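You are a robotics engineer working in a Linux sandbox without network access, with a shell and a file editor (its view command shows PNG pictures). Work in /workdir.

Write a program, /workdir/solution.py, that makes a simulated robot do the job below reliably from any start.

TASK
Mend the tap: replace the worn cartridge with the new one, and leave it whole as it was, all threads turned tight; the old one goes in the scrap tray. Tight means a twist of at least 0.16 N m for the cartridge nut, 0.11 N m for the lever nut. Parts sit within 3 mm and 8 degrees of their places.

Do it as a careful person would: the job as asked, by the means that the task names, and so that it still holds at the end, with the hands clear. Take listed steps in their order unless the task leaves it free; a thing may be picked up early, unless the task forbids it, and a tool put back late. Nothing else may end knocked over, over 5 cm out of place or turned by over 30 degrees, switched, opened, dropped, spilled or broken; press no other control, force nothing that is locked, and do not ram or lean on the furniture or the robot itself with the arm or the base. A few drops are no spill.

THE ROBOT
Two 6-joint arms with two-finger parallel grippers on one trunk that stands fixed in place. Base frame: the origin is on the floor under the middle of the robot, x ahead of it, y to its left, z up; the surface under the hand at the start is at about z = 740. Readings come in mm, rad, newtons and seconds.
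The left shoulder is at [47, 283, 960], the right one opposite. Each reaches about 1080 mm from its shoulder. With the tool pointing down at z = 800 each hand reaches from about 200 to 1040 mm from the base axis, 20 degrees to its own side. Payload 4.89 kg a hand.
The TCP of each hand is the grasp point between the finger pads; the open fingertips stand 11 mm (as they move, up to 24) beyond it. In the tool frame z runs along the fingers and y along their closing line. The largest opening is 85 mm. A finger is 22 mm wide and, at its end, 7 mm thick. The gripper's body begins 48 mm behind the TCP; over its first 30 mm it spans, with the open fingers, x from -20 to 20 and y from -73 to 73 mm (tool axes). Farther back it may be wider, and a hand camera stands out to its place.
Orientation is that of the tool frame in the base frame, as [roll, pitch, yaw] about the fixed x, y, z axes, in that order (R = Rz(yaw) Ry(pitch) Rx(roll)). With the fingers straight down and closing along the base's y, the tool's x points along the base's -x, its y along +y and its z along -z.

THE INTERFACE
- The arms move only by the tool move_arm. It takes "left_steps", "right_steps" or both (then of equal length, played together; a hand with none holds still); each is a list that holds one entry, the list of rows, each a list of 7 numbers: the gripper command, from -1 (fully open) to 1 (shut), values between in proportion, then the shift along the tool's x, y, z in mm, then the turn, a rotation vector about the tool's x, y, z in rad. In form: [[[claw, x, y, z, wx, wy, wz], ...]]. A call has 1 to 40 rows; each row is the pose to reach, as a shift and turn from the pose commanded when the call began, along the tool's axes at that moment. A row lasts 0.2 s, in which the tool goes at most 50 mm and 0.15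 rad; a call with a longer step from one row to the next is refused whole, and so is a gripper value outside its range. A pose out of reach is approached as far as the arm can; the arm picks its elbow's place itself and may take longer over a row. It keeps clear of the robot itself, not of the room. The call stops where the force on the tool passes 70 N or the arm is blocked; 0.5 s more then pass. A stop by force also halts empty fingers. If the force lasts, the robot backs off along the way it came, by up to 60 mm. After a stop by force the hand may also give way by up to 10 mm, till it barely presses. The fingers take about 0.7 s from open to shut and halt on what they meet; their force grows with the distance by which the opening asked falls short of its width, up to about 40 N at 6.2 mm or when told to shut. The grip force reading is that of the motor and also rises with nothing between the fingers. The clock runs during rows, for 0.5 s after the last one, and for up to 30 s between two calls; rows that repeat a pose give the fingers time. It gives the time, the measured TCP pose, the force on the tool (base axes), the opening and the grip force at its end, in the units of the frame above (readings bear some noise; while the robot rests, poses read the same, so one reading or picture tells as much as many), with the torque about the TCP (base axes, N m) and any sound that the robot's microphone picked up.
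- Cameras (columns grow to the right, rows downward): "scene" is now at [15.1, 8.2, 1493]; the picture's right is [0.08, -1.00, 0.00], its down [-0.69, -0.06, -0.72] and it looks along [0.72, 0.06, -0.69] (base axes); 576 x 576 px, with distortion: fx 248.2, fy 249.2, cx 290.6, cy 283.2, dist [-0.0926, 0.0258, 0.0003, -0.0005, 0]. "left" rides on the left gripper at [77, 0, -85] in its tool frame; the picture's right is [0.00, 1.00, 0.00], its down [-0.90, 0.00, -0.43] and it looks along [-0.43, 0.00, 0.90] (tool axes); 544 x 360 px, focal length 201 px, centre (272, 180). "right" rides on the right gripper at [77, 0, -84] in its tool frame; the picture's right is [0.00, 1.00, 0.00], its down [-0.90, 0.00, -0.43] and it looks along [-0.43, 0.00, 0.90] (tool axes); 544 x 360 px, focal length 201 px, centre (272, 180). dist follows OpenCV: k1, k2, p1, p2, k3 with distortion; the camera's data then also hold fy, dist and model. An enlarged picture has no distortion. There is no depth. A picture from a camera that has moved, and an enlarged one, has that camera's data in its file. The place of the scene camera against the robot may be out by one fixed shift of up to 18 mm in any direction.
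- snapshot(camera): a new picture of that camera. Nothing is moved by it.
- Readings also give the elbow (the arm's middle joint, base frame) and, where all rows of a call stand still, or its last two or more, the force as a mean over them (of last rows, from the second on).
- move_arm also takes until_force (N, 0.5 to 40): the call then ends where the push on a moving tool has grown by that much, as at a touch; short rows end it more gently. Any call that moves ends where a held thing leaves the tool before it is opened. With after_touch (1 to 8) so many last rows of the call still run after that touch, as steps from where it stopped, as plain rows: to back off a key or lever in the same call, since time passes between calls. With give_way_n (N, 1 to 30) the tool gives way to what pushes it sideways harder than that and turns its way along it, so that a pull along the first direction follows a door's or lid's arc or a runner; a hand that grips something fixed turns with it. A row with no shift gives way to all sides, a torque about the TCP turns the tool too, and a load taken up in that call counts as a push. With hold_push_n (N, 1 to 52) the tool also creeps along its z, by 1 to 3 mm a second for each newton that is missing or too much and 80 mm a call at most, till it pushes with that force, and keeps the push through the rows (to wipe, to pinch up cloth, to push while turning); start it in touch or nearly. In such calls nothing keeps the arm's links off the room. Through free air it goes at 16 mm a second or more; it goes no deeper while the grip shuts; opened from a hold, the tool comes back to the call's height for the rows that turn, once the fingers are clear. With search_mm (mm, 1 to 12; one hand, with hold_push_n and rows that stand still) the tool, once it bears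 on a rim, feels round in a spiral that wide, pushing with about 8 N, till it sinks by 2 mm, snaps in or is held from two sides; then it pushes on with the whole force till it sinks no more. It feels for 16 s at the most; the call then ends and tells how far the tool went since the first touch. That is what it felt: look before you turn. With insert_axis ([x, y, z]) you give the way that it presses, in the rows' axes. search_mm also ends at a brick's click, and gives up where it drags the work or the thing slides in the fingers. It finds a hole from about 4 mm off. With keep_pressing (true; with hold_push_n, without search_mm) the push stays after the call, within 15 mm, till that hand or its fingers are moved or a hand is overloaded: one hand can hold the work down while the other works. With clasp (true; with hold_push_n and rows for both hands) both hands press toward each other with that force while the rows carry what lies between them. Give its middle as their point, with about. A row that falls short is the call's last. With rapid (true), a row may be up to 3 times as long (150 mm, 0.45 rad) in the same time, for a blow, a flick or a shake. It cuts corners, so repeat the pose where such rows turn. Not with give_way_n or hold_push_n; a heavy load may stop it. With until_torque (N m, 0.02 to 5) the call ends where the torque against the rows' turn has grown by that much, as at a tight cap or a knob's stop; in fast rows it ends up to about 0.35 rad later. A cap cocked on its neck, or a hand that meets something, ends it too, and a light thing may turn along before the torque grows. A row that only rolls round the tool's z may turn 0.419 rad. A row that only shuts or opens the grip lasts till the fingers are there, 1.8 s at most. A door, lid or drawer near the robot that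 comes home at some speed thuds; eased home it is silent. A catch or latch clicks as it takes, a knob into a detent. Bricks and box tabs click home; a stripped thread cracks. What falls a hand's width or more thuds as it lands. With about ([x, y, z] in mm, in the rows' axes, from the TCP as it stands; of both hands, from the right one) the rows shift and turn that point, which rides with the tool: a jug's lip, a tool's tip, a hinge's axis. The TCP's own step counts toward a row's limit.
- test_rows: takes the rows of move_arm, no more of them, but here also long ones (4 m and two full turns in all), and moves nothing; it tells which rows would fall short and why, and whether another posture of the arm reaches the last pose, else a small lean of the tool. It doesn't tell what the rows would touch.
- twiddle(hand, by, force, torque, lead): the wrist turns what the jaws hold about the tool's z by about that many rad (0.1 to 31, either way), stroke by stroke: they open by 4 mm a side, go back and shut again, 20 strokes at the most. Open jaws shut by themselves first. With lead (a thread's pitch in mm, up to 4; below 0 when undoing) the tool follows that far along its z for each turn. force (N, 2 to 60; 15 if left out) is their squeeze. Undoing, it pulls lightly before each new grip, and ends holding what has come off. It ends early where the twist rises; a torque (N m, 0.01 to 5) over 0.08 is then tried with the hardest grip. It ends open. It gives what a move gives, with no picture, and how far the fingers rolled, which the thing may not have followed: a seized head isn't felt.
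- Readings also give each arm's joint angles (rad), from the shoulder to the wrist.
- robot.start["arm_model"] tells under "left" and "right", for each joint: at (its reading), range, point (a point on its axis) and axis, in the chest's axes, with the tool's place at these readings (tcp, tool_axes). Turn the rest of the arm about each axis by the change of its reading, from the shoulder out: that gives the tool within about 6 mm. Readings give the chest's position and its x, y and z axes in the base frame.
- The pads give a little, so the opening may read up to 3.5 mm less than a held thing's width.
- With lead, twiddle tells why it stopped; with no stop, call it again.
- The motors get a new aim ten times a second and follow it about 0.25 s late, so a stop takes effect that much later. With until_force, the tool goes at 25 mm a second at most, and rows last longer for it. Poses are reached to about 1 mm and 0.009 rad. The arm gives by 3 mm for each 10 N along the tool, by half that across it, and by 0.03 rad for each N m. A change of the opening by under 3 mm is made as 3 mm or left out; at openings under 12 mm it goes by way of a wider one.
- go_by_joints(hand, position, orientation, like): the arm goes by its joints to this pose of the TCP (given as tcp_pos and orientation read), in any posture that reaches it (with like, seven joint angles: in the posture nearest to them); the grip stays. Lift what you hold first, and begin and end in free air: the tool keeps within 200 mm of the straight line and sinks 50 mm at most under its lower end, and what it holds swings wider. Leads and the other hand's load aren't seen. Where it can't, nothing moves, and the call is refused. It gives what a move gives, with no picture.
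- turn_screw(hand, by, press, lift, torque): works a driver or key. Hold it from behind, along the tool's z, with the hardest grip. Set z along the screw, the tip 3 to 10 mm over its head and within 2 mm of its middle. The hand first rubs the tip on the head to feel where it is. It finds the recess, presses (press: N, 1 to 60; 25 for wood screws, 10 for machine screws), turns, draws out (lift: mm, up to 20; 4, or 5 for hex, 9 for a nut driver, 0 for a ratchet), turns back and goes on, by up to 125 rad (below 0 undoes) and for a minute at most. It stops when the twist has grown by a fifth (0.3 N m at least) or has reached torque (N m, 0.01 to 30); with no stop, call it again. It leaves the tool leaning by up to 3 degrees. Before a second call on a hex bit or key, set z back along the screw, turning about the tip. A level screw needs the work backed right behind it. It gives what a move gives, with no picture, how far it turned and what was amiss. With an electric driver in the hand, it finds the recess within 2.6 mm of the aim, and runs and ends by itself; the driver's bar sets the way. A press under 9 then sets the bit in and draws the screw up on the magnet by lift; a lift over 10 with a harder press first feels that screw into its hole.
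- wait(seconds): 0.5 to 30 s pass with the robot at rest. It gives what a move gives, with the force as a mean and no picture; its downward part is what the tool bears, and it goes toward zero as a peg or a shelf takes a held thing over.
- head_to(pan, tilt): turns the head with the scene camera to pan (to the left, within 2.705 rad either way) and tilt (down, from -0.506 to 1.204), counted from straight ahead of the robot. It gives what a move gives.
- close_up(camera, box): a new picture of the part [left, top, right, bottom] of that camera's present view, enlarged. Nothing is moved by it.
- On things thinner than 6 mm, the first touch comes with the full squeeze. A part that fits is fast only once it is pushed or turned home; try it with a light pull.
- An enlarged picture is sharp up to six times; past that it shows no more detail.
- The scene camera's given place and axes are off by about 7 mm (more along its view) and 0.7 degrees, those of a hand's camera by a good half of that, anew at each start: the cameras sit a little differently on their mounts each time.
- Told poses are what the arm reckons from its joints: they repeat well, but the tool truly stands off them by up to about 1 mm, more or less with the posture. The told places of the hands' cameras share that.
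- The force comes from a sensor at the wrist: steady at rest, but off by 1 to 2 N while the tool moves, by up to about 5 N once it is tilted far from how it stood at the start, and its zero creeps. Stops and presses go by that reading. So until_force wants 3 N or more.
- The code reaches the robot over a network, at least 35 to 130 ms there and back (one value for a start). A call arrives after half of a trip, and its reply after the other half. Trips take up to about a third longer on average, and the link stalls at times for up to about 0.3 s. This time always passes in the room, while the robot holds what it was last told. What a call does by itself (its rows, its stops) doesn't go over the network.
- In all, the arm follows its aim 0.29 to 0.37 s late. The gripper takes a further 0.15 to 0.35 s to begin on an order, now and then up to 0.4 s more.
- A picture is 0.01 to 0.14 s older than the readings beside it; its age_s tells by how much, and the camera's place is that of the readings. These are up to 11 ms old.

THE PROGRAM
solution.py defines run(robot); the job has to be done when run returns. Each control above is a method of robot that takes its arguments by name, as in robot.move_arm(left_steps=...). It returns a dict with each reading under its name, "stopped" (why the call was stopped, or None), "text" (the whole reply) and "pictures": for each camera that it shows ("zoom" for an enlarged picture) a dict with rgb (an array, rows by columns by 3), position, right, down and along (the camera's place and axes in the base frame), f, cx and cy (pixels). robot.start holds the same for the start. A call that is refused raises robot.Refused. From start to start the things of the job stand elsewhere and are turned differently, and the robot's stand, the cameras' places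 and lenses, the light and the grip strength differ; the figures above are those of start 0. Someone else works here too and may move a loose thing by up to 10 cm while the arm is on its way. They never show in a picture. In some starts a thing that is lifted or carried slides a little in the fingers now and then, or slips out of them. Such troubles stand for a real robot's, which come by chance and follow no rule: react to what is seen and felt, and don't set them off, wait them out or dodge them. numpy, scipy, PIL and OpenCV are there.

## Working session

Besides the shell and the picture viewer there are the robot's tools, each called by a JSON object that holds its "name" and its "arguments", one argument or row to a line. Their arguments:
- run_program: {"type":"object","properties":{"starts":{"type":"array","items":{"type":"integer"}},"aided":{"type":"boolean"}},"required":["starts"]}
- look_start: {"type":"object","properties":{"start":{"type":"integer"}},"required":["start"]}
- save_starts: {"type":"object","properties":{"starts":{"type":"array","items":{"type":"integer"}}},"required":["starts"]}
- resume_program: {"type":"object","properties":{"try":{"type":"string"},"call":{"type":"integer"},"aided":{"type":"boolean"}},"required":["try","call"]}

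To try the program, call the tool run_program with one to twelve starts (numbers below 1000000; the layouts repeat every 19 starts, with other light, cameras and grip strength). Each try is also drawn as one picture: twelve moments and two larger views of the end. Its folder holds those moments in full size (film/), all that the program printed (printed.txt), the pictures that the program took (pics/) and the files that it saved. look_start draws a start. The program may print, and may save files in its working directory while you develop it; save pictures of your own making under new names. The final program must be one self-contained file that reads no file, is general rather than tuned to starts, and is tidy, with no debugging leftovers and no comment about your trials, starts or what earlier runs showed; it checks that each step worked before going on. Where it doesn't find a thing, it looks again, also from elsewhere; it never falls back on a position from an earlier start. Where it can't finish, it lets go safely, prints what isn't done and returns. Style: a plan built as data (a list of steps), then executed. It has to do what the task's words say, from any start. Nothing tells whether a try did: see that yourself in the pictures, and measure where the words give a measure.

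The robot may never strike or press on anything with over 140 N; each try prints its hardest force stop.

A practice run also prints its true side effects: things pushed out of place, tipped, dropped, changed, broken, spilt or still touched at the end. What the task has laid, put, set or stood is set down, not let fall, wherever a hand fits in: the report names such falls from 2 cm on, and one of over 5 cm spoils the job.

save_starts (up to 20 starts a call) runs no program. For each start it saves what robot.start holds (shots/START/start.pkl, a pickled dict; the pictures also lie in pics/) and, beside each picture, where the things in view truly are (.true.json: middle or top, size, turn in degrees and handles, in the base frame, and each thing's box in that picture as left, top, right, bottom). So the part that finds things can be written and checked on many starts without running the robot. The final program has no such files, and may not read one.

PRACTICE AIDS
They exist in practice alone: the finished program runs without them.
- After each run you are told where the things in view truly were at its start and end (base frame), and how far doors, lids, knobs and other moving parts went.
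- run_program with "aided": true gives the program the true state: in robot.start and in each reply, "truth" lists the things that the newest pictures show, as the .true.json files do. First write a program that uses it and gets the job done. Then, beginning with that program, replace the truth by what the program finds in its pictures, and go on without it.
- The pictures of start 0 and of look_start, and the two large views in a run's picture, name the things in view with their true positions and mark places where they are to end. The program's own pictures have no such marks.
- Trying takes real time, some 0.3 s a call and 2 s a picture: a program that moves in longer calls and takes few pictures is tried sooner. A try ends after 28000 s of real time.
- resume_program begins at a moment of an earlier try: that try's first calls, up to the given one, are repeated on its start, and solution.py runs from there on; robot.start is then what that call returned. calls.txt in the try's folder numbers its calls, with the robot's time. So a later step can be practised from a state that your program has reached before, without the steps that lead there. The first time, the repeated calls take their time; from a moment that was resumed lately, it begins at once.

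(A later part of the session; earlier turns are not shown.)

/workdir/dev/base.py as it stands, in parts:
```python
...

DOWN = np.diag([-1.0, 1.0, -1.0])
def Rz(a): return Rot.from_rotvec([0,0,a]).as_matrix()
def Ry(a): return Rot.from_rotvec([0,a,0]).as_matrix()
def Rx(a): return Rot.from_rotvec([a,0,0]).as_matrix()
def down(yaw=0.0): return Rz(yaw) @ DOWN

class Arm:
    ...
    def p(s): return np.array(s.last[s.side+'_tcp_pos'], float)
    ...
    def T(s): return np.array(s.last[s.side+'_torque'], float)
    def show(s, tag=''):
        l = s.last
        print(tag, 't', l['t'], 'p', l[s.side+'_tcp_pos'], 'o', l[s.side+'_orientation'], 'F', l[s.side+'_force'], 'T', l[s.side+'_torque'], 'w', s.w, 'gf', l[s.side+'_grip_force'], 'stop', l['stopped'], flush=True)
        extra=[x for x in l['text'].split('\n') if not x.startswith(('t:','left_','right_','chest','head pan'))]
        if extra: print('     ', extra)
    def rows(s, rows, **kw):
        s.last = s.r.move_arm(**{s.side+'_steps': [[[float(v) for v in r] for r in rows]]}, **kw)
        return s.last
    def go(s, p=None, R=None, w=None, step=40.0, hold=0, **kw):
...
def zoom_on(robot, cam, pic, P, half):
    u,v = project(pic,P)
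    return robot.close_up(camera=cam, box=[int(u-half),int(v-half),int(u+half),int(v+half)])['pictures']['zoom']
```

View /workdir/runs/003_start12/pics/001_zoom.png

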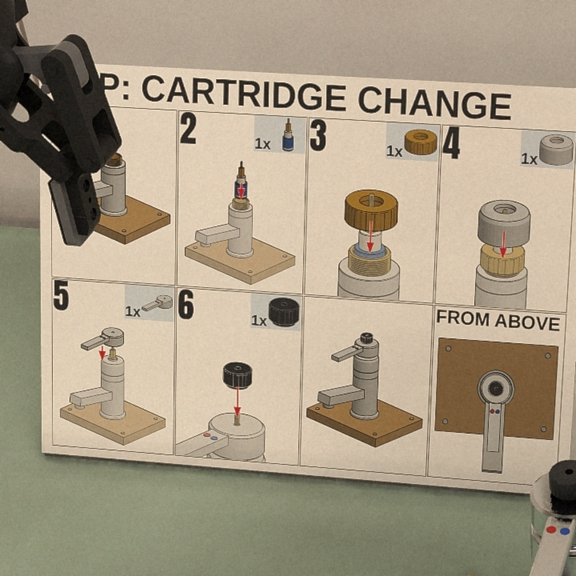

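View /workdir/runs/003_start12/pics/002_zoom.png

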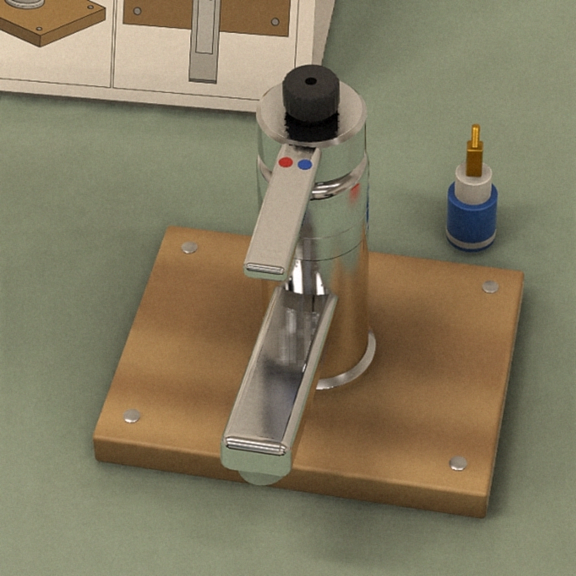

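View /workdir/runs/003_start12/pics/003_zoom.png

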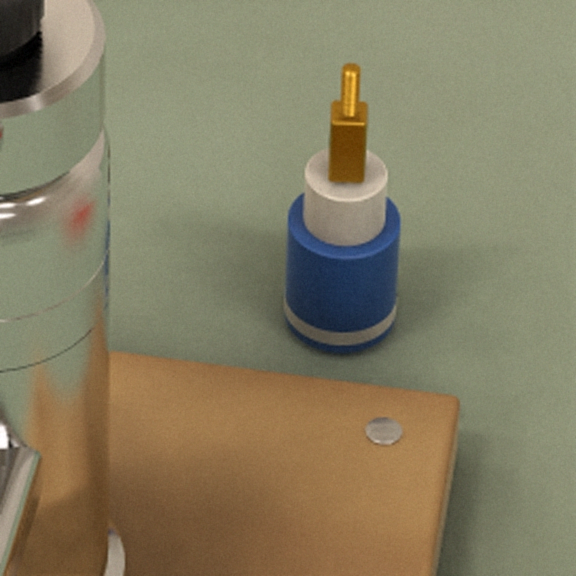

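View /workdir/runs/003_start12/pics/005_left.png

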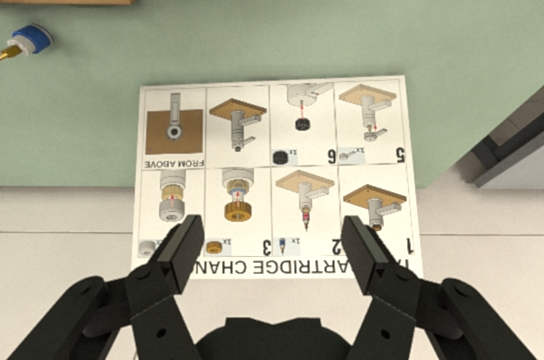

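```bash
cd /workdir; cat > dev/e1.py <<'EOF'
def run(robot):
    L = Arm(robot,'left')
    r = L.go([760,404,1020], Ry(-0.5)@down(0)); L.show('card')
    for b in ([335,150,425,240],[270,150,360,240],[200,150,290,240],[135,150,225,240],[335,80,425,170],[270,80,360,170],[135,80,225,170]):
        z=robot.close_up(camera='left', box=b)['pictures']['zoom']
        print(z['rgb'].shape, z['f'])
    L.go([760,300,1100], down(0))
    L.go([800,91,1100], down(0))
    L.go([833,91,900], down(0)); L.show('over')
    pic = robot.snapshot(camera='left')['pictures']['left']
    zoom_on(robot,'left',pic,[756,91,790],45)
    L.go([800,60,1000], down(0))
    L.go([756,71,850], Rx(-0.0)@down(np.pi/2)); L.show('side')
    pic = robot.snapshot(camera='left')['pictures']['left']
    zoom_on(robot,'left',pic,[756,91,780],45)
    L.go([756,71,1000], down(np.pi/2)); L.show('side')
    L.go([727,150,1000], down(0)); L.show('top')
    pic = robot.snapshot(camera='left')['pictures']['left']
    zoom_on(robot,'left',pic,[650,150,910],45)
    L.go([650,150,960], down(np.pi/2)); L.show('top')
    pic = robot.snapshot(camera='left')['pictures']['left']
    zoom_on(robot,'left',pic,[650,150,890],45)
EOF
cat dev/base.py dev/e1.py > solution.py
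cat > dev/mont.py <<'EOF'
import sys,glob
from PIL import Image, ImageDraw
out=sys.argv[1]; cols=int(sys.argv[2]); size=int(sys.argv[3]); fs=sys.argv[4:]
rot=False
if fs[0]=='rot': rot=True; fs=fs[1:]
ims=[]
for f in fs:
    im=Image.open(f).convert('RGB')
    if rot: im=im.rotate(180)
    s=size/im.width
    im=im.resize((size,int(im.height*s)),Image.LANCZOS)
    ImageDraw.Draw(im).text((4,4),'/'.join(f.split('/')[-3:]).replace('/pics',''),fill=(255,255,0))
    ims.append(im)
h=max(i.height for i in ims)
W=Image.new('RGB',(cols*size,h*((len(ims)+cols-1)//cols)))
for k,im in enumerate(ims): W.paste(im,((k%cols)*size,(k//cols)*h))
W.save(out)
EOF
```

```text
(no output)
```

{"name": "run_program", "arguments": {
  "starts": [12]
}}

```text
start 12: the program ran to its end; ended at 23 s after 24 calls; force stops 0; side effects: none; picture: runs/004_start12/film.png
truly, at the start (base frame, mm): new cartridge middle [756.0, 91.0, 778.0], turned 7.0 degrees; mixer lever middle [614.0, 150.0, 898.0], turned -90.0 degrees; dome cover middle [650.0, 150.0, 870.0], turned -90.0 degrees; lever nut middle [650.0, 150.0, 916.0], turned -90.0 degrees; scrap top [660.0, -130.0, 744.0], turned -90.0 degrees; tap leaflet middle [911.0, 404.0, 873.0], turned -87.0 degrees
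truly, at the end (base frame, mm): new cartridge middle [756.0, 91.0, 778.0], turned 7.0 degrees; mixer lever middle [614.0, 150.0, 898.0], turned -90.0 degrees; dome cover middle [650.0, 150.0, 870.0], turned -90.0 degrees; lever nut middle [650.0, 150.0, 916.0], turned -90.0 degrees; scrap top [660.0, -130.0, 744.0], turned -90.0 degrees; scrap tray middle [660.0, -130.0, 754.0], turned -90.0 degrees; tap leaflet middle [911.0, 404.0, 873.0], turned -87.0 degrees
card t 1.9 p [760.2, 404.2, 1019.9] o [3.141, 0.494, -3.14] F [-0.2, 0.1, 1.5] T [-0.04, 0.08, 0.02] w 85.2 gf 0.1 stop None
      ["left joints allow a turn about the tool's z of: [2.793, -3.142]"]
(360, 544, 3) 805.1
(360, 544, 3) 805.1
(360, 544, 3) 805.1
(360, 544, 3) 805.1
(360, 544, 3) 805.1
(360, 544, 3) 805.1
(360, 544, 3) 805.1
over t 9.0 p [832.8, 89.9, 900.3] o [-3.135, -0.005, 3.135] F [-0.5, 0.3, 1.1] T [-0.05, -0.06, 0.01] w 85.2 gf 0.0 stop None
      ["left joints allow a turn about the tool's z of: [3.142, -2.793]"]
side t 14.7 p [756.8, 70.3, 850.6] o [3.14, 0.0, -1.569] F [0.1, 0.0, 0.6] T [0.0, 0.03, 0.03] w 85.2 gf 0.0 stop None
      ["left joints allow a turn about the tool's z of: [4.887, -1.047]"]
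side t 16.4 p [755.0, 71.2, 999.6] o [3.14, 0.0, -1.569] F [-0.5, 0.2, -0.5] T [-0.05, -0.06, 0.01] w 85.2 gf 0.0 stop None
      ["left joints allow a turn about the tool's z of: [4.887, -1.047]"]
top t 19.6 p [727.9, 149.8, 1000.1] o [-3.14, 0.0, 3.14] F [-0.5, 0.2, 0.4] T [-0.02, -0.07, 0.01] w 85.2 gf 0.0 stop None
      ["left joints allow a turn about the tool's z of: [3.142, -2.793]"]
top t 23.0 p [649.7, 150.1, 959.5] o [-3.138, 0.004, -1.569] F [-0.6, 0.4, 0.8] T [-0.04, -0.09, 0.03] w 85.2 gf 0.1 stop None
      ["left joints allow a turn about the tool's z of: [4.712, -1.222]"]
```

```bash
cd /workdir; ls runs/004_start12/pics/*.png; python3 dev/mont.py pics/m.png 3 544 rot runs/004_start12/pics/00[2-8]_zoom.png; python3 dev/mont.py pics/m2.png 2 816 $(ls runs/004_start12/pics/0[12]*.png)
```

```text
runs/004_start12/pics/000_left.png
runs/004_start12/pics/000_right.png
runs/004_start12/pics/000_scene.png
runs/004_start12/pics/002_zoom.png
runs/004_start12/pics/003_zoom.png
runs/004_start12/pics/004_zoom.png
runs/004_start12/pics/005_zoom.png
runs/004_start12/pics/006_zoom.png
runs/004_start12/pics/007_zoom.png
runs/004_start12/pics/008_zoom.png
runs/004_start12/pics/013_left.png
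runs/004_start12/pics/014_zoom.png
runs/004_start12/pics/018_left.png
runs/004_start12/pics/019_zoom.png
runs/004_start12/pics/022_left.png
runs/004_start12/pics/024_zoom.png
runs/004_start12/pics/026_left.png
runs/004_start12/pics/027_zoom.png
```

View /workdir/pics/m.png

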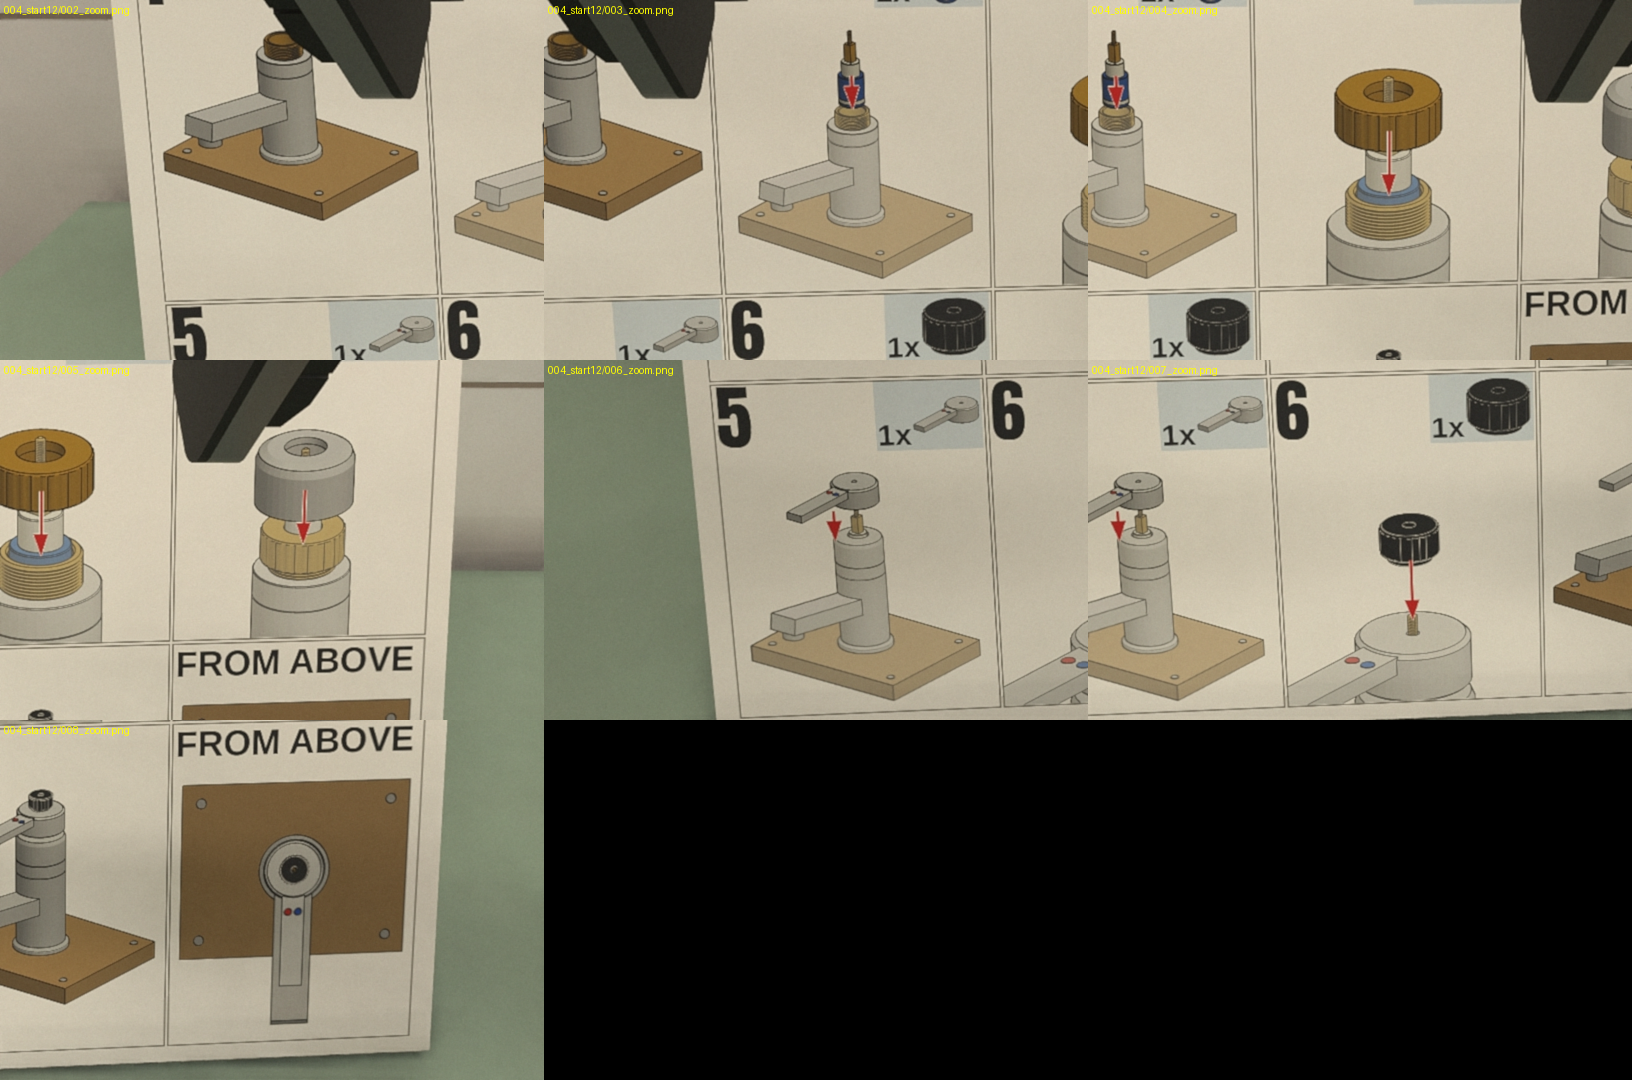

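View /workdir/pics/m2.png

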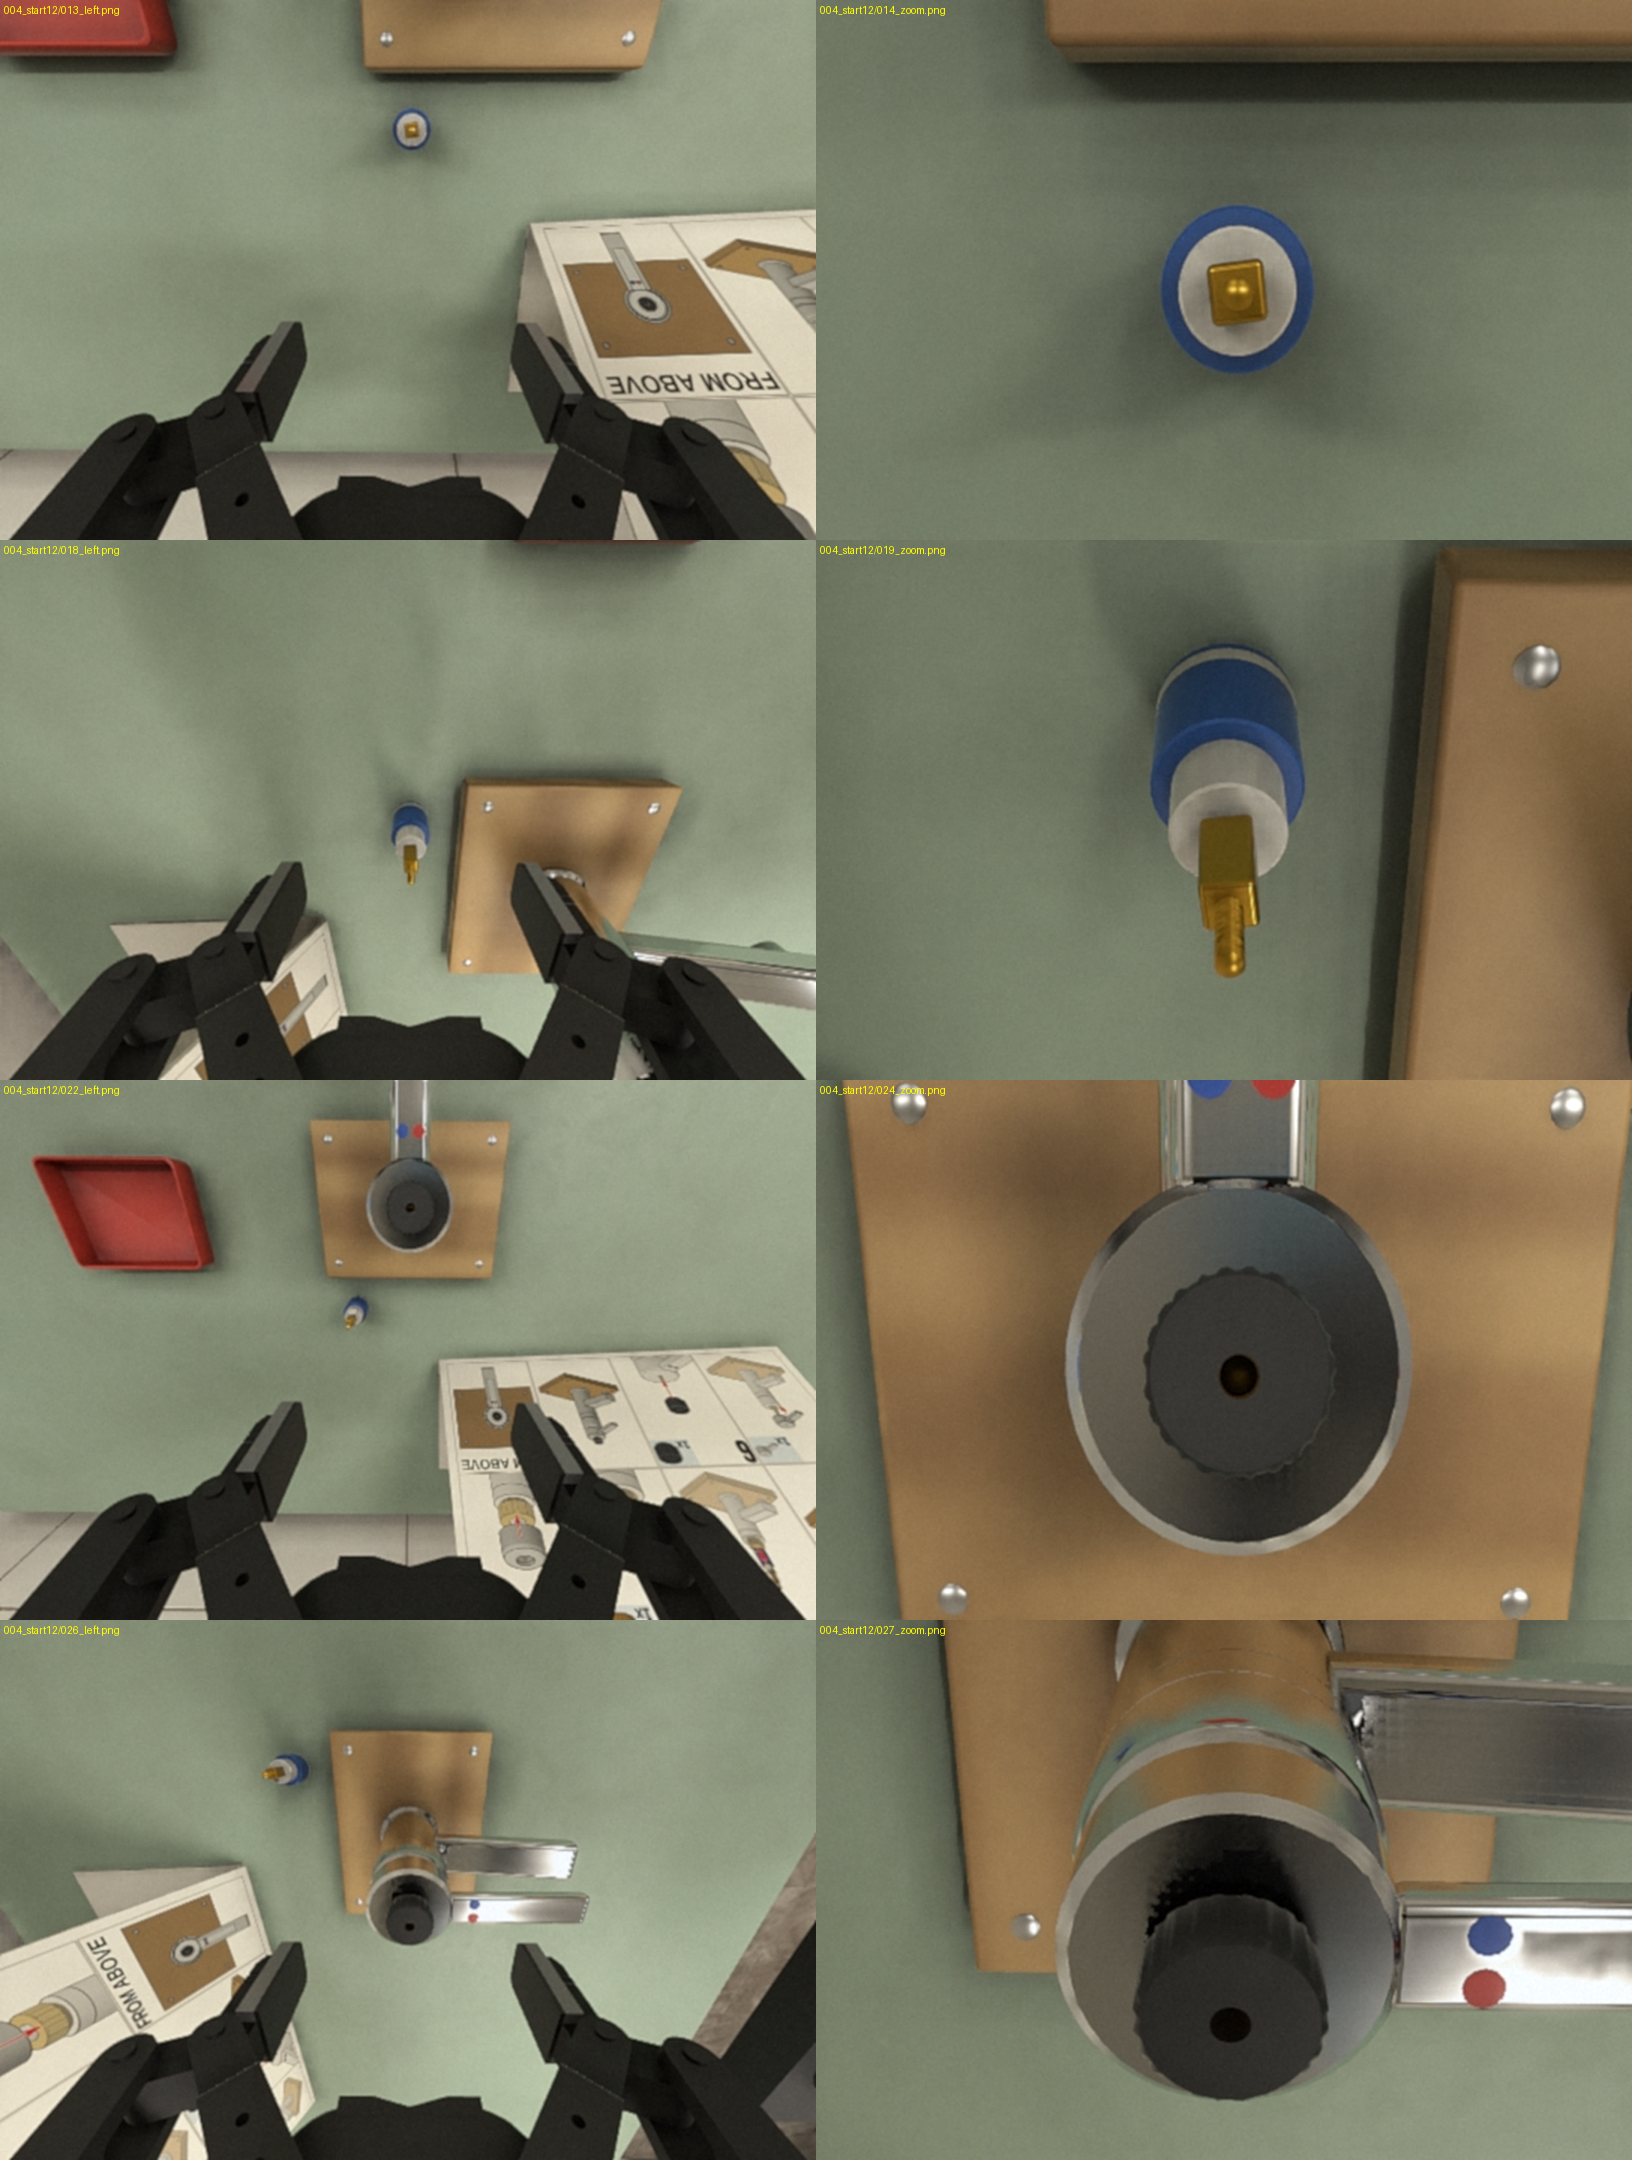

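```bash
cd /workdir; cat > dev/e1.py <<'EOF'
def run(robot):
    L = Arm(robot,'left')
    L.go([620,300,1050], down(0))
    L.go([620,300,790], down(0),hold=1); L.show('above')
    for w in (85,60,48,40,24,16,8,0):
        L.go([620,300,770], down(0), w=w, hold=4)
        L.go([620,300,745], down(0), step=2, until_force=4); L.show(f'touch {w}')
        L.last=robot.wait(seconds=0.5); L.show('   w')
        L.go([620,300,770], down(0))
    L.go([620,300,1000], down(0), w=40)
    L.go([750,150,1000], down(0), hold=2)
    L.go([750,150,934], down(0), hold=2); L.show('at nut')
    pic = robot.snapshot(camera='left')['pictures']['left']
    zoom_on(robot,'left',pic,[750,150,915],45)
    L.last=robot.twiddle(hand='left', by=-6.28, force=30, lead=-1.0); L.show('tw'); print(L.last['text'])
    zoom_on(robot,'left',pic,[750,150,915],45)
EOF
cat dev/base.py dev/e1.py > solution.py
```

```text
(no output)
```

{"name": "run_program", "arguments": {
  "starts": [0]
}}

```text
start 0: the program ran to its end; ended at 98 s after 41 calls; force stops 0; side effects: none; picture: runs/005_start0/film.png
truly, at the start (base frame, mm): new cartridge middle [614.0, 80.0, 778.0], turned 179.0 degrees; mixer lever middle [714.0, 150.0, 898.0], turned -90.0 degrees; dome cover middle [750.0, 150.0, 870.0], turned -90.0 degrees; lever nut middle [750.0, 150.0, 916.0], turned -90.0 degrees; scrap top [760.0, -130.0, 744.0], turned -90.0 degrees
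truly, at the end (base frame, mm): new cartridge middle [614.0, 80.0, 778.0], turned 179.0 degrees; mixer lever middle [714.0, 150.0, 898.0], turned -90.0 degrees; dome cover middle [750.0, 150.0, 870.0], turned -90.0 degrees; lever nut middle [750.0, 150.0, 917.0], turned -90.0 degrees; scrap top [760.0, -130.0, 744.0], turned -90.0 degrees; scrap tray middle [760.0, -130.0, 754.0], turned -90.0 degrees; tap leaflet middle [940.0, 534.0, 873.0], turned -100.0 degrees
6.5 gf 0.0 stop None
touch 8 t 44.4 p [620.5, 300.4, 764.2] o [3.142, 0.0, 3.141] F [0.6, 0.1, 0.4] T [0.01, 0.05, 0.02] w 8.9 gf 0.0 stop stopped in row 6 (left hand): the force on the tool changed by as much as was asked; the commanded pose now lies on the row's line, as far along as the tool got
      ["left joints allow a turn about the tool's z of: [2.967, -2.967]", "stopped in row 6 (left hand): the force on the tool changed by as much as was asked; the commanded pose now lies on the row's line, as far along as the tool got"]
   w t 45.5 p [620.5, 300.4, 764.2] o [3.142, 0.002, 3.141] F [0.2, -0.1, 0.4] T [0.03, 0.04, 0.02] w 8.9 gf 0.0 stop None
touch 0 t 50.0 p [620.5, 300.3, 763.8] o [3.142, 0.0, 3.141] F [0.3, 0.3, 0.3] T [-0.03, 0.02, 0.0] w 0.0 gf 31.6 stop stopped in row 6 (left hand): the force on the tool changed by as much as was asked; the commanded pose now lies on the row's line, as far along as the tool got
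      ["left joints allow a turn about the tool's z of: [2.967, -2.967]", "stopped in row 6 (left hand): the force on the tool changed by as much as was asked; the commanded pose now lies on the row's line, as far along as the tool got"]
   w t 51.1 p [620.5, 300.3, 763.8] o [3.142, 0.0, 3.141] F [-0.3, -0.1, 0.0] T [0.04, -0.02, 0.01] w 0.0 gf 32.4 stop None
at nut t 57.8 p [750.7, 149.8, 933.8] o [3.141, -0.003, 3.141] F [-0.3, -0.2, -0.2] T [0.04, -0.03, 0.01] w 40.0 gf 0.1 stop None
      ["left joints allow a turn about the tool's z of: [3.142, -2.793]"]
tw t 97.9 p [749.8, 150.3, 935.1] o [-3.134, -0.002, 3.135] F [0.2, 0.2, -0.2] T [0.01, 0.03, 0.0] w 35.6 gf 0.1 stop None
      ['fingers rolled: -6.283', 'strokes: 4']
t: 97.9
left_tcp_pos: [749.8, 150.3, 935.1]
left_orientation: [-3.134, -0.002, 3.135]
left_force: [0.2, 0.2, -0.2]
left_mean force: [0.09, 0.06, -0.2]
left_torque: [0.01, 0.03, 0.0]
left_grip_width: 35.6
left_grip_force: 0.1
left_joint angles: [0.188, 0.646, 0.0, 1.244, 1.888, 1.564, 0.182]
left_elbow: [310.0, 365.1, 1300.1]
right_tcp_pos: [463.0, -103.0, 1167.1]
right_orientation: [-3.141, 0.0, -3.142]
right_force: [0.0, -0.3, -0.1]
right_mean force: [-0.03, -0.3, -0.04]
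right_torque: [0.05, -0.01, 0.0]
right_grip_width: 85.3
right_grip_force: 0.0
right_joint angles: [0.403, 0.009, 0.0, 1.501, 1.51, 1.571, 0.401]
right_elbow: [61.0, -411.9, 1385.1]
chest position: [-0.0, -0.1, 960.0]
chest axes: [[1.0, 0.0, 0.0], [0.0, 1.0, 0.0], [0.0, 0.0, 1.0]]
head pan, tilt: [0.082, 0.761]
fingers rolled: -6.283
strokes: 4
```

```bash
cd /workdir; grep -E "^(touch|   w)" runs/005_start0/printed.txt | cut -c1-140; ls runs/005_start0/pics/*.png; tail -5 runs/005_start0/calls.txt;  python3 dev/mont.py pics/m2.png 3 544 $(ls runs/005_start0/pics/0[1-9]*.png)
```

```text
touch 85 t 8.8 p [620.4, 300.2, 750.7] o [-3.142, 0.0, 3.141] F [-0.1, -0.2, -0.2] T [0.04, 0.0, 0.03] w 85.3 gf 0.1 stop stopped in row 12 
   w t 9.9 p [620.4, 300.2, 750.7] o [-3.142, 0.0, 3.141] F [-0.1, 0.2, -0.3] T [-0.02, 0.0, 0.03] w 85.3 gf 0.1 stop None
touch 60 t 15.2 p [619.5, 299.5, 758.8] o [-3.142, 0.0, 3.141] F [0.1, 0.0, 1.1] T [0.03, -0.02, 0.0] w 60.5 gf 0.0 stop stopped in row 8 (l
   w t 16.3 p [619.5, 299.5, 758.8] o [-3.142, 0.0, 3.141] F [0.4, -0.2, 0.3] T [0.04, 0.06, 0.0] w 60.5 gf 0.1 stop None
touch 48 t 21.4 p [620.4, 299.8, 761.2] o [-3.142, 0.0, 3.141] F [0.4, 0.2, 0.2] T [0.01, 0.06, 0.01] w 48.3 gf 0.2 stop stopped in row 7 (l
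   w t 22.5 p [620.4, 299.7, 761.2] o [-3.142, 0.0, 3.141] F [0.3, 0.2, -0.5] T [-0.02, 0.06, 0.02] w 48.3 gf 0.1 stop None
touch 40 t 27.2 p [620.5, 299.6, 762.5] o [-3.141, 0.0, -3.141] F [0.0, 0.2, 0.5] T [-0.03, -0.01, 0.01] w 40.5 gf 0.0 stop stopped in row 7
   w t 28.2 p [620.5, 299.6, 762.5] o [-3.141, 0.002, -3.141] F [0.0, 0.2, 0.0] T [-0.01, 0.0, 0.02] w 40.5 gf 0.0 stop None
touch 24 t 32.7 p [619.8, 299.6, 763.9] o [3.141, -0.007, 3.141] F [0.3, 0.2, 0.5] T [-0.03, 0.03, 0.0] w 24.3 gf 0.0 stop stopped in row 6 
   w t 34.0 p [619.8, 299.6, 763.9] o [-3.14, -0.007, 3.141] F [0.3, 0.5, -0.3] T [-0.07, 0.04, 0.01] w 24.3 gf 0.0 stop None
touch 16 t 38.5 p [620.0, 300.8, 764.1] o [3.142, 0.0, 3.141] F [-0.2, 0.2, -0.5] T [0.0, -0.04, 0.01] w 16.5 gf 0.1 stop stopped in row 6 (
   w t 39.5 p [620.0, 300.8, 764.1] o [3.142, 0.002, 3.141] F [0.0, 0.0, -0.9] T [0.03, -0.01, 0.01] w 16.5 gf 0.0 stop None
touch 8 t 44.4 p [620.5, 300.4, 764.2] o [3.142, 0.0, 3.141] F [0.6, 0.1, 0.4] T [0.01, 0.05, 0.02] w 8.9 gf 0.0 stop stopped in row 6 (left
   w t 45.5 p [620.5, 300.4, 764.2] o [3.142, 0.002, 3.141] F [0.2, -0.1, 0.4] T [0.03, 0.04, 0.02] w 8.9 gf 0.0 stop None
touch 0 t 50.0 p [620.5, 300.3, 763.8] o [3.142, 0.0, 3.141] F [0.3, 0.3, 0.3] T [-0.03, 0.02, 0.0] w 0.0 gf 31.6 stop stopped in row 6 (lef
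   w t 51.1 p [620.5, 300.3, 763.8] o [3.142, 0.0, 3.141] F [-0.3, -0.1, 0.0] T [0.04, -0.02, 0.01] w 0.0 gf 32.4 stop None
runs/005_start0/pics/000_left.png
runs/005_start0/pics/000_right.png
runs/005_start0/pics/000_scene.png
runs/005_start0/pics/048_left.png
runs/005_start0/pics/049_zoom.png
runs/005_start0/pics/052_zoom.png
37 57.8 s move_arm
38 57.9 s snapshot
39 57.9 s close_up
40 97.9 s twiddle
41 98.0 s close_up
```

View /workdir/pics/m2.png

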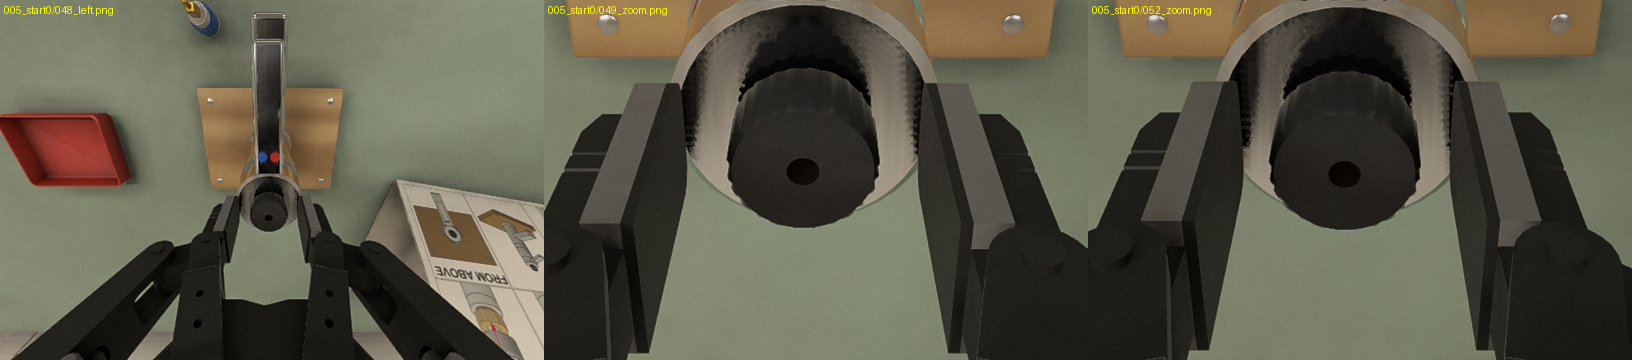

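```bash
cd /workdir; python3 - <<'EOF'
s=open('dev/base.py').read()
s=s.replace("""        print(tag, 't', l['t'], 'p', l[s.side+'_tcp_pos'], 'o', l[s.side+'_orientation'], 'F', l[s.side+'_force'], 'T', l[s.side+'_torque'], 'w', s.w, 'gf', l[s.side+'_grip_force'], 'stop', l['stopped'], flush=True)
        extra=[x for x in l['text'].split('\\n') if not x.startswith(('t:','left_','right_','chest','head pan'))]
        if extra: print('     ', extra)
""","""        extra=[x[:200] for x in l['text'].split('\\n') if not x.startswith(('t:','left_','right_','chest','head pan','left joints','right joints'))]
        log(tag, 't', l['t'], 'p', l[s.side+'_tcp_pos'], 'o', l[s.side+'_orientation'], 'F', l[s.side+'_force'], 'T', l[s.side+'_torque'], 'w', s.w, 'gf', l[s.side+'_grip_force'], extra or '')
""")
s=s.replace("DOWN = np","""import time
T0=time.time()
def log(*a):
    with open('log.txt','a') as f: print('[%4.0f]'%(time.time()-T0), *a, file=f)
def truth(l, *names):
    for t in l.get('truth', []):
        if not names or any(n in t['name'] for n in names): log('    TRUTH', {k:v for k,v in t.items() if k!='box'})
DOWN = np""")
open('dev/base.py','w').write(s)
EOF
cat > dev/e1.py <<'EOF'
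def run(robot):
    L = Arm(robot,'left')
    L.last=robot.twiddle(hand='left', by=-31, force=30, lead=-1.0); L.show('tw')
    r=robot.snapshot(camera='left'); truth(r,'nut')
    if L.w>28:
        L.last=robot.twiddle(hand='left', by=-31, force=30, lead=-1.0); L.show('tw')
        r=robot.snapshot(camera='left'); truth(r,'nut')
    zoom_on(robot,'left',r['pictures']['left'],[750,150,915],45)
EOF
cat dev/base.py dev/e1.py > solution.py
```

```text
(no output)
```

{"name": "resume_program", "arguments": {
  "try": "005_start0",
  "call": 40,
  "aided": true
}}

```text
start 0: the program ran to its end; ended at 203 s after 5 calls; force stops 0; side effects: mx knob is still touched; picture: runs/006_start0/film.png
truly, at the start (base frame, mm): new cartridge middle [614.0, 80.0, 778.0], turned 179.0 degrees; mixer lever middle [714.0, 150.0, 898.0], turned -90.0 degrees; dome cover middle [750.0, 150.0, 870.0], turned -90.0 degrees; lever nut middle [750.0, 150.0, 916.0], turned -90.0 degrees; scrap top [760.0, -130.0, 744.0], turned -90.0 degrees
truly, at the end (base frame, mm): new cartridge middle [614.0, 80.0, 778.0], turned 179.0 degrees; mixer lever middle [714.0, 150.0, 898.0], turned -90.0 degrees; dome cover middle [750.0, 150.0, 870.0], turned -90.0 degrees; lever nut middle [750.0, 150.0, 924.0], turned 49.0 degrees; scrap top [760.0, -130.0, 744.0], turned -90.0 degrees; scrap tray middle [760.0, -130.0, 754.0], turned -90.0 degrees; tap leaflet middle [940.0, 534.0, 873.0], turned -100.0 degrees
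```

```bash
cd /workdir; d=$(ls -d runs/* | tail -1); echo $d; cat $d/log.txt
```

```text
runs/006_start0
[ 136] tw t 169.4 p [749.9, 149.9, 938.3] o [-3.137, -0.002, -0.712] F [0.1, 0.2, -0.9] T [0.01, 0.02, 0.0] w 35.6 gf 0.1 ['fingers rolled: -15.01', 'strokes: 6']
[ 136]     TRUTH {'name': 'lever nut', 'centre': [750.0, 150.0, 919.0], 'size': [24.0, 24.0, 15.0], 'yaw': 49.0, 'tilt': 0, 'foot_top_z': [911.0, 926.0]}
[ 162] tw t 202.6 p [750.2, 149.4, 944.0] o [-3.138, 0.004, -0.71] F [-0.2, 0.0, -0.9] T [0.03, 0.01, -0.02] w 24.0 gf 39.6 ['fingers rolled: -6.283', 'strokes: 3', 'stopped: it has come off its thread and is still held']
[ 163]     TRUTH {'name': 'lever nut', 'centre': [750.0, 150.0, 924.0], 'size': [24.0, 24.0, 15.0], 'yaw': 49.0, 'tilt': 1, 'foot_top_z': [916.0, 932.0]}
```

```bash
cd /workdir; cat >> dev/base.py <<'EOF'
def ext(w): return float(np.interp(w,[0,8,16,24,40,48,60,85],[23.8,24.2,24.1,23.9,22.5,21.2,18.8,10.7]))
def look(robot, A, P, half=45):
    r=robot.snapshot(camera=A.side); truth(r,'nut','lever','dome','cartridge')
    return zoom_on(robot,A.side,r['pictures'][A.side],P,half)
def settle(A,p,R,n=3):
    for i in range(n):
        A.go(p,R,hold=1)
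        if np.linalg.norm(A.p-p)<0.3: break
def putdown(A, xy, zguess, R, wopen):
    A.go([*xy, A.p[2]], R); A.go([*xy, zguess+10], R, hold=1)
    A.go([*xy, zguess-6], R, step=2, until_force=4); A.show('down')
    A.go(w=wopen, hold=4); A.go(A.p+[0,0,60]); A.show('released')
EOF
cat > dev/e1.py <<'EOF'
def run(robot):
    L = Arm(robot,'left'); T=np.array([750,150.])
    L.go([*T,990]); L.show('lifted')
    L.go([*T,990],down(0))
    putdown(L,[700,330],764,down(0),40)
    L.go([700,330,1000]); L.go([T[0],T[1],960],down(0),w=65,hold=2)
    look(robot,L,[*T,910])
    settle(L,[*T,912],down(0)); L.go(w=0,hold=6); L.show('lever grip')
    look(robot,L,[*T,910],70)
    for k in range(4):
        L.go(L.p+[0,0,4],step=2,hold=1); L.show('pull')
    L.go([*T,970],down(0),step=10); L.show('lever up')
    putdown(L,[720,420],764,down(0),65)
    look(robot,L,[720,420,750],70)
    L.go([720,420,1000]); L.go([T[0],T[1],940],down(0),w=65,hold=2)
    look(robot,L,[*T,890])
    L.go([T[0]+77,T[1],940],down(0),w=65,hold=2)
    look(robot,L,[*T,890])
    L.go([*T,940],down(0)); settle(L,[*T,884],down(0)); L.go(w=0,hold=6); L.show('dome grip')
    look(robot,L,[*T,880],70)
    for k in range(4):
        L.go(L.p+[0,0,4],step=2,hold=1); L.show('pull')
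    L.go([*T,970],down(0),step=10); L.show('dome up')
    putdown(L,[600,330],768,down(0),65)
    look(robot,L,[600,330,750],70)
    L.go([600,330,1000]); L.go([T[0],T[1],940],down(0),w=65,hold=2)
    look(robot,L,[*T,880])
    L.go([T[0]+77,T[1],940],down(0),w=65,hold=2)
    look(robot,L,[*T,880])
EOF
cat dev/base.py dev/e1.py > solution.py; tail -6 runs/006_start0/calls.txt
```

```text
40 97.9 s twiddle
41 169.4 s twiddle
42 169.4 s snapshot
43 202.6 s twiddle
44 202.7 s snapshot
45 202.8 s close_up
```

{"name": "resume_program", "arguments": {
  "try": "006_start0",
  "call": 43,
  "aided": true
}}

```text
start 0: the program ran to its end; ended at 284 s after 62 calls; force stops 0; side effects: none; picture: runs/007_start0/film.png
truly, at the start (base frame, mm): new cartridge middle [614.0, 80.0, 778.0], turned 179.0 degrees; mixer lever middle [714.0, 150.0, 898.0], turned -90.0 degrees; dome cover middle [750.0, 150.0, 870.0], turned -90.0 degrees; lever nut middle [750.0, 150.0, 916.0], turned -90.0 degrees; scrap top [760.0, -130.0, 744.0], turned -90.0 degrees
truly, at the end (base frame, mm): new cartridge middle [614.0, 80.0, 778.0], turned 179.0 degrees; mixer lever middle [685.0, 420.0, 751.0], turned -90.0 degrees; cartridge nut middle [750.0, 150.0, 869.0], turned -90.0 degrees; dome cover middle [600.0, 330.0, 754.0], turned -90.0 degrees; lever nut middle [700.0, 331.0, 747.0], turned -90.0 degrees; worn cartridge middle [750.0, 150.0, 880.0], turned -90.0 degrees; scrap top [760.0, -130.0, 744.0], turned -90.0 degrees; scrap tray middle [760.0, -130.0, 754.0], turned -90.0 degrees; tap leaflet middle [940.0, 534.0, 873.0], turned -100.0 degrees
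```

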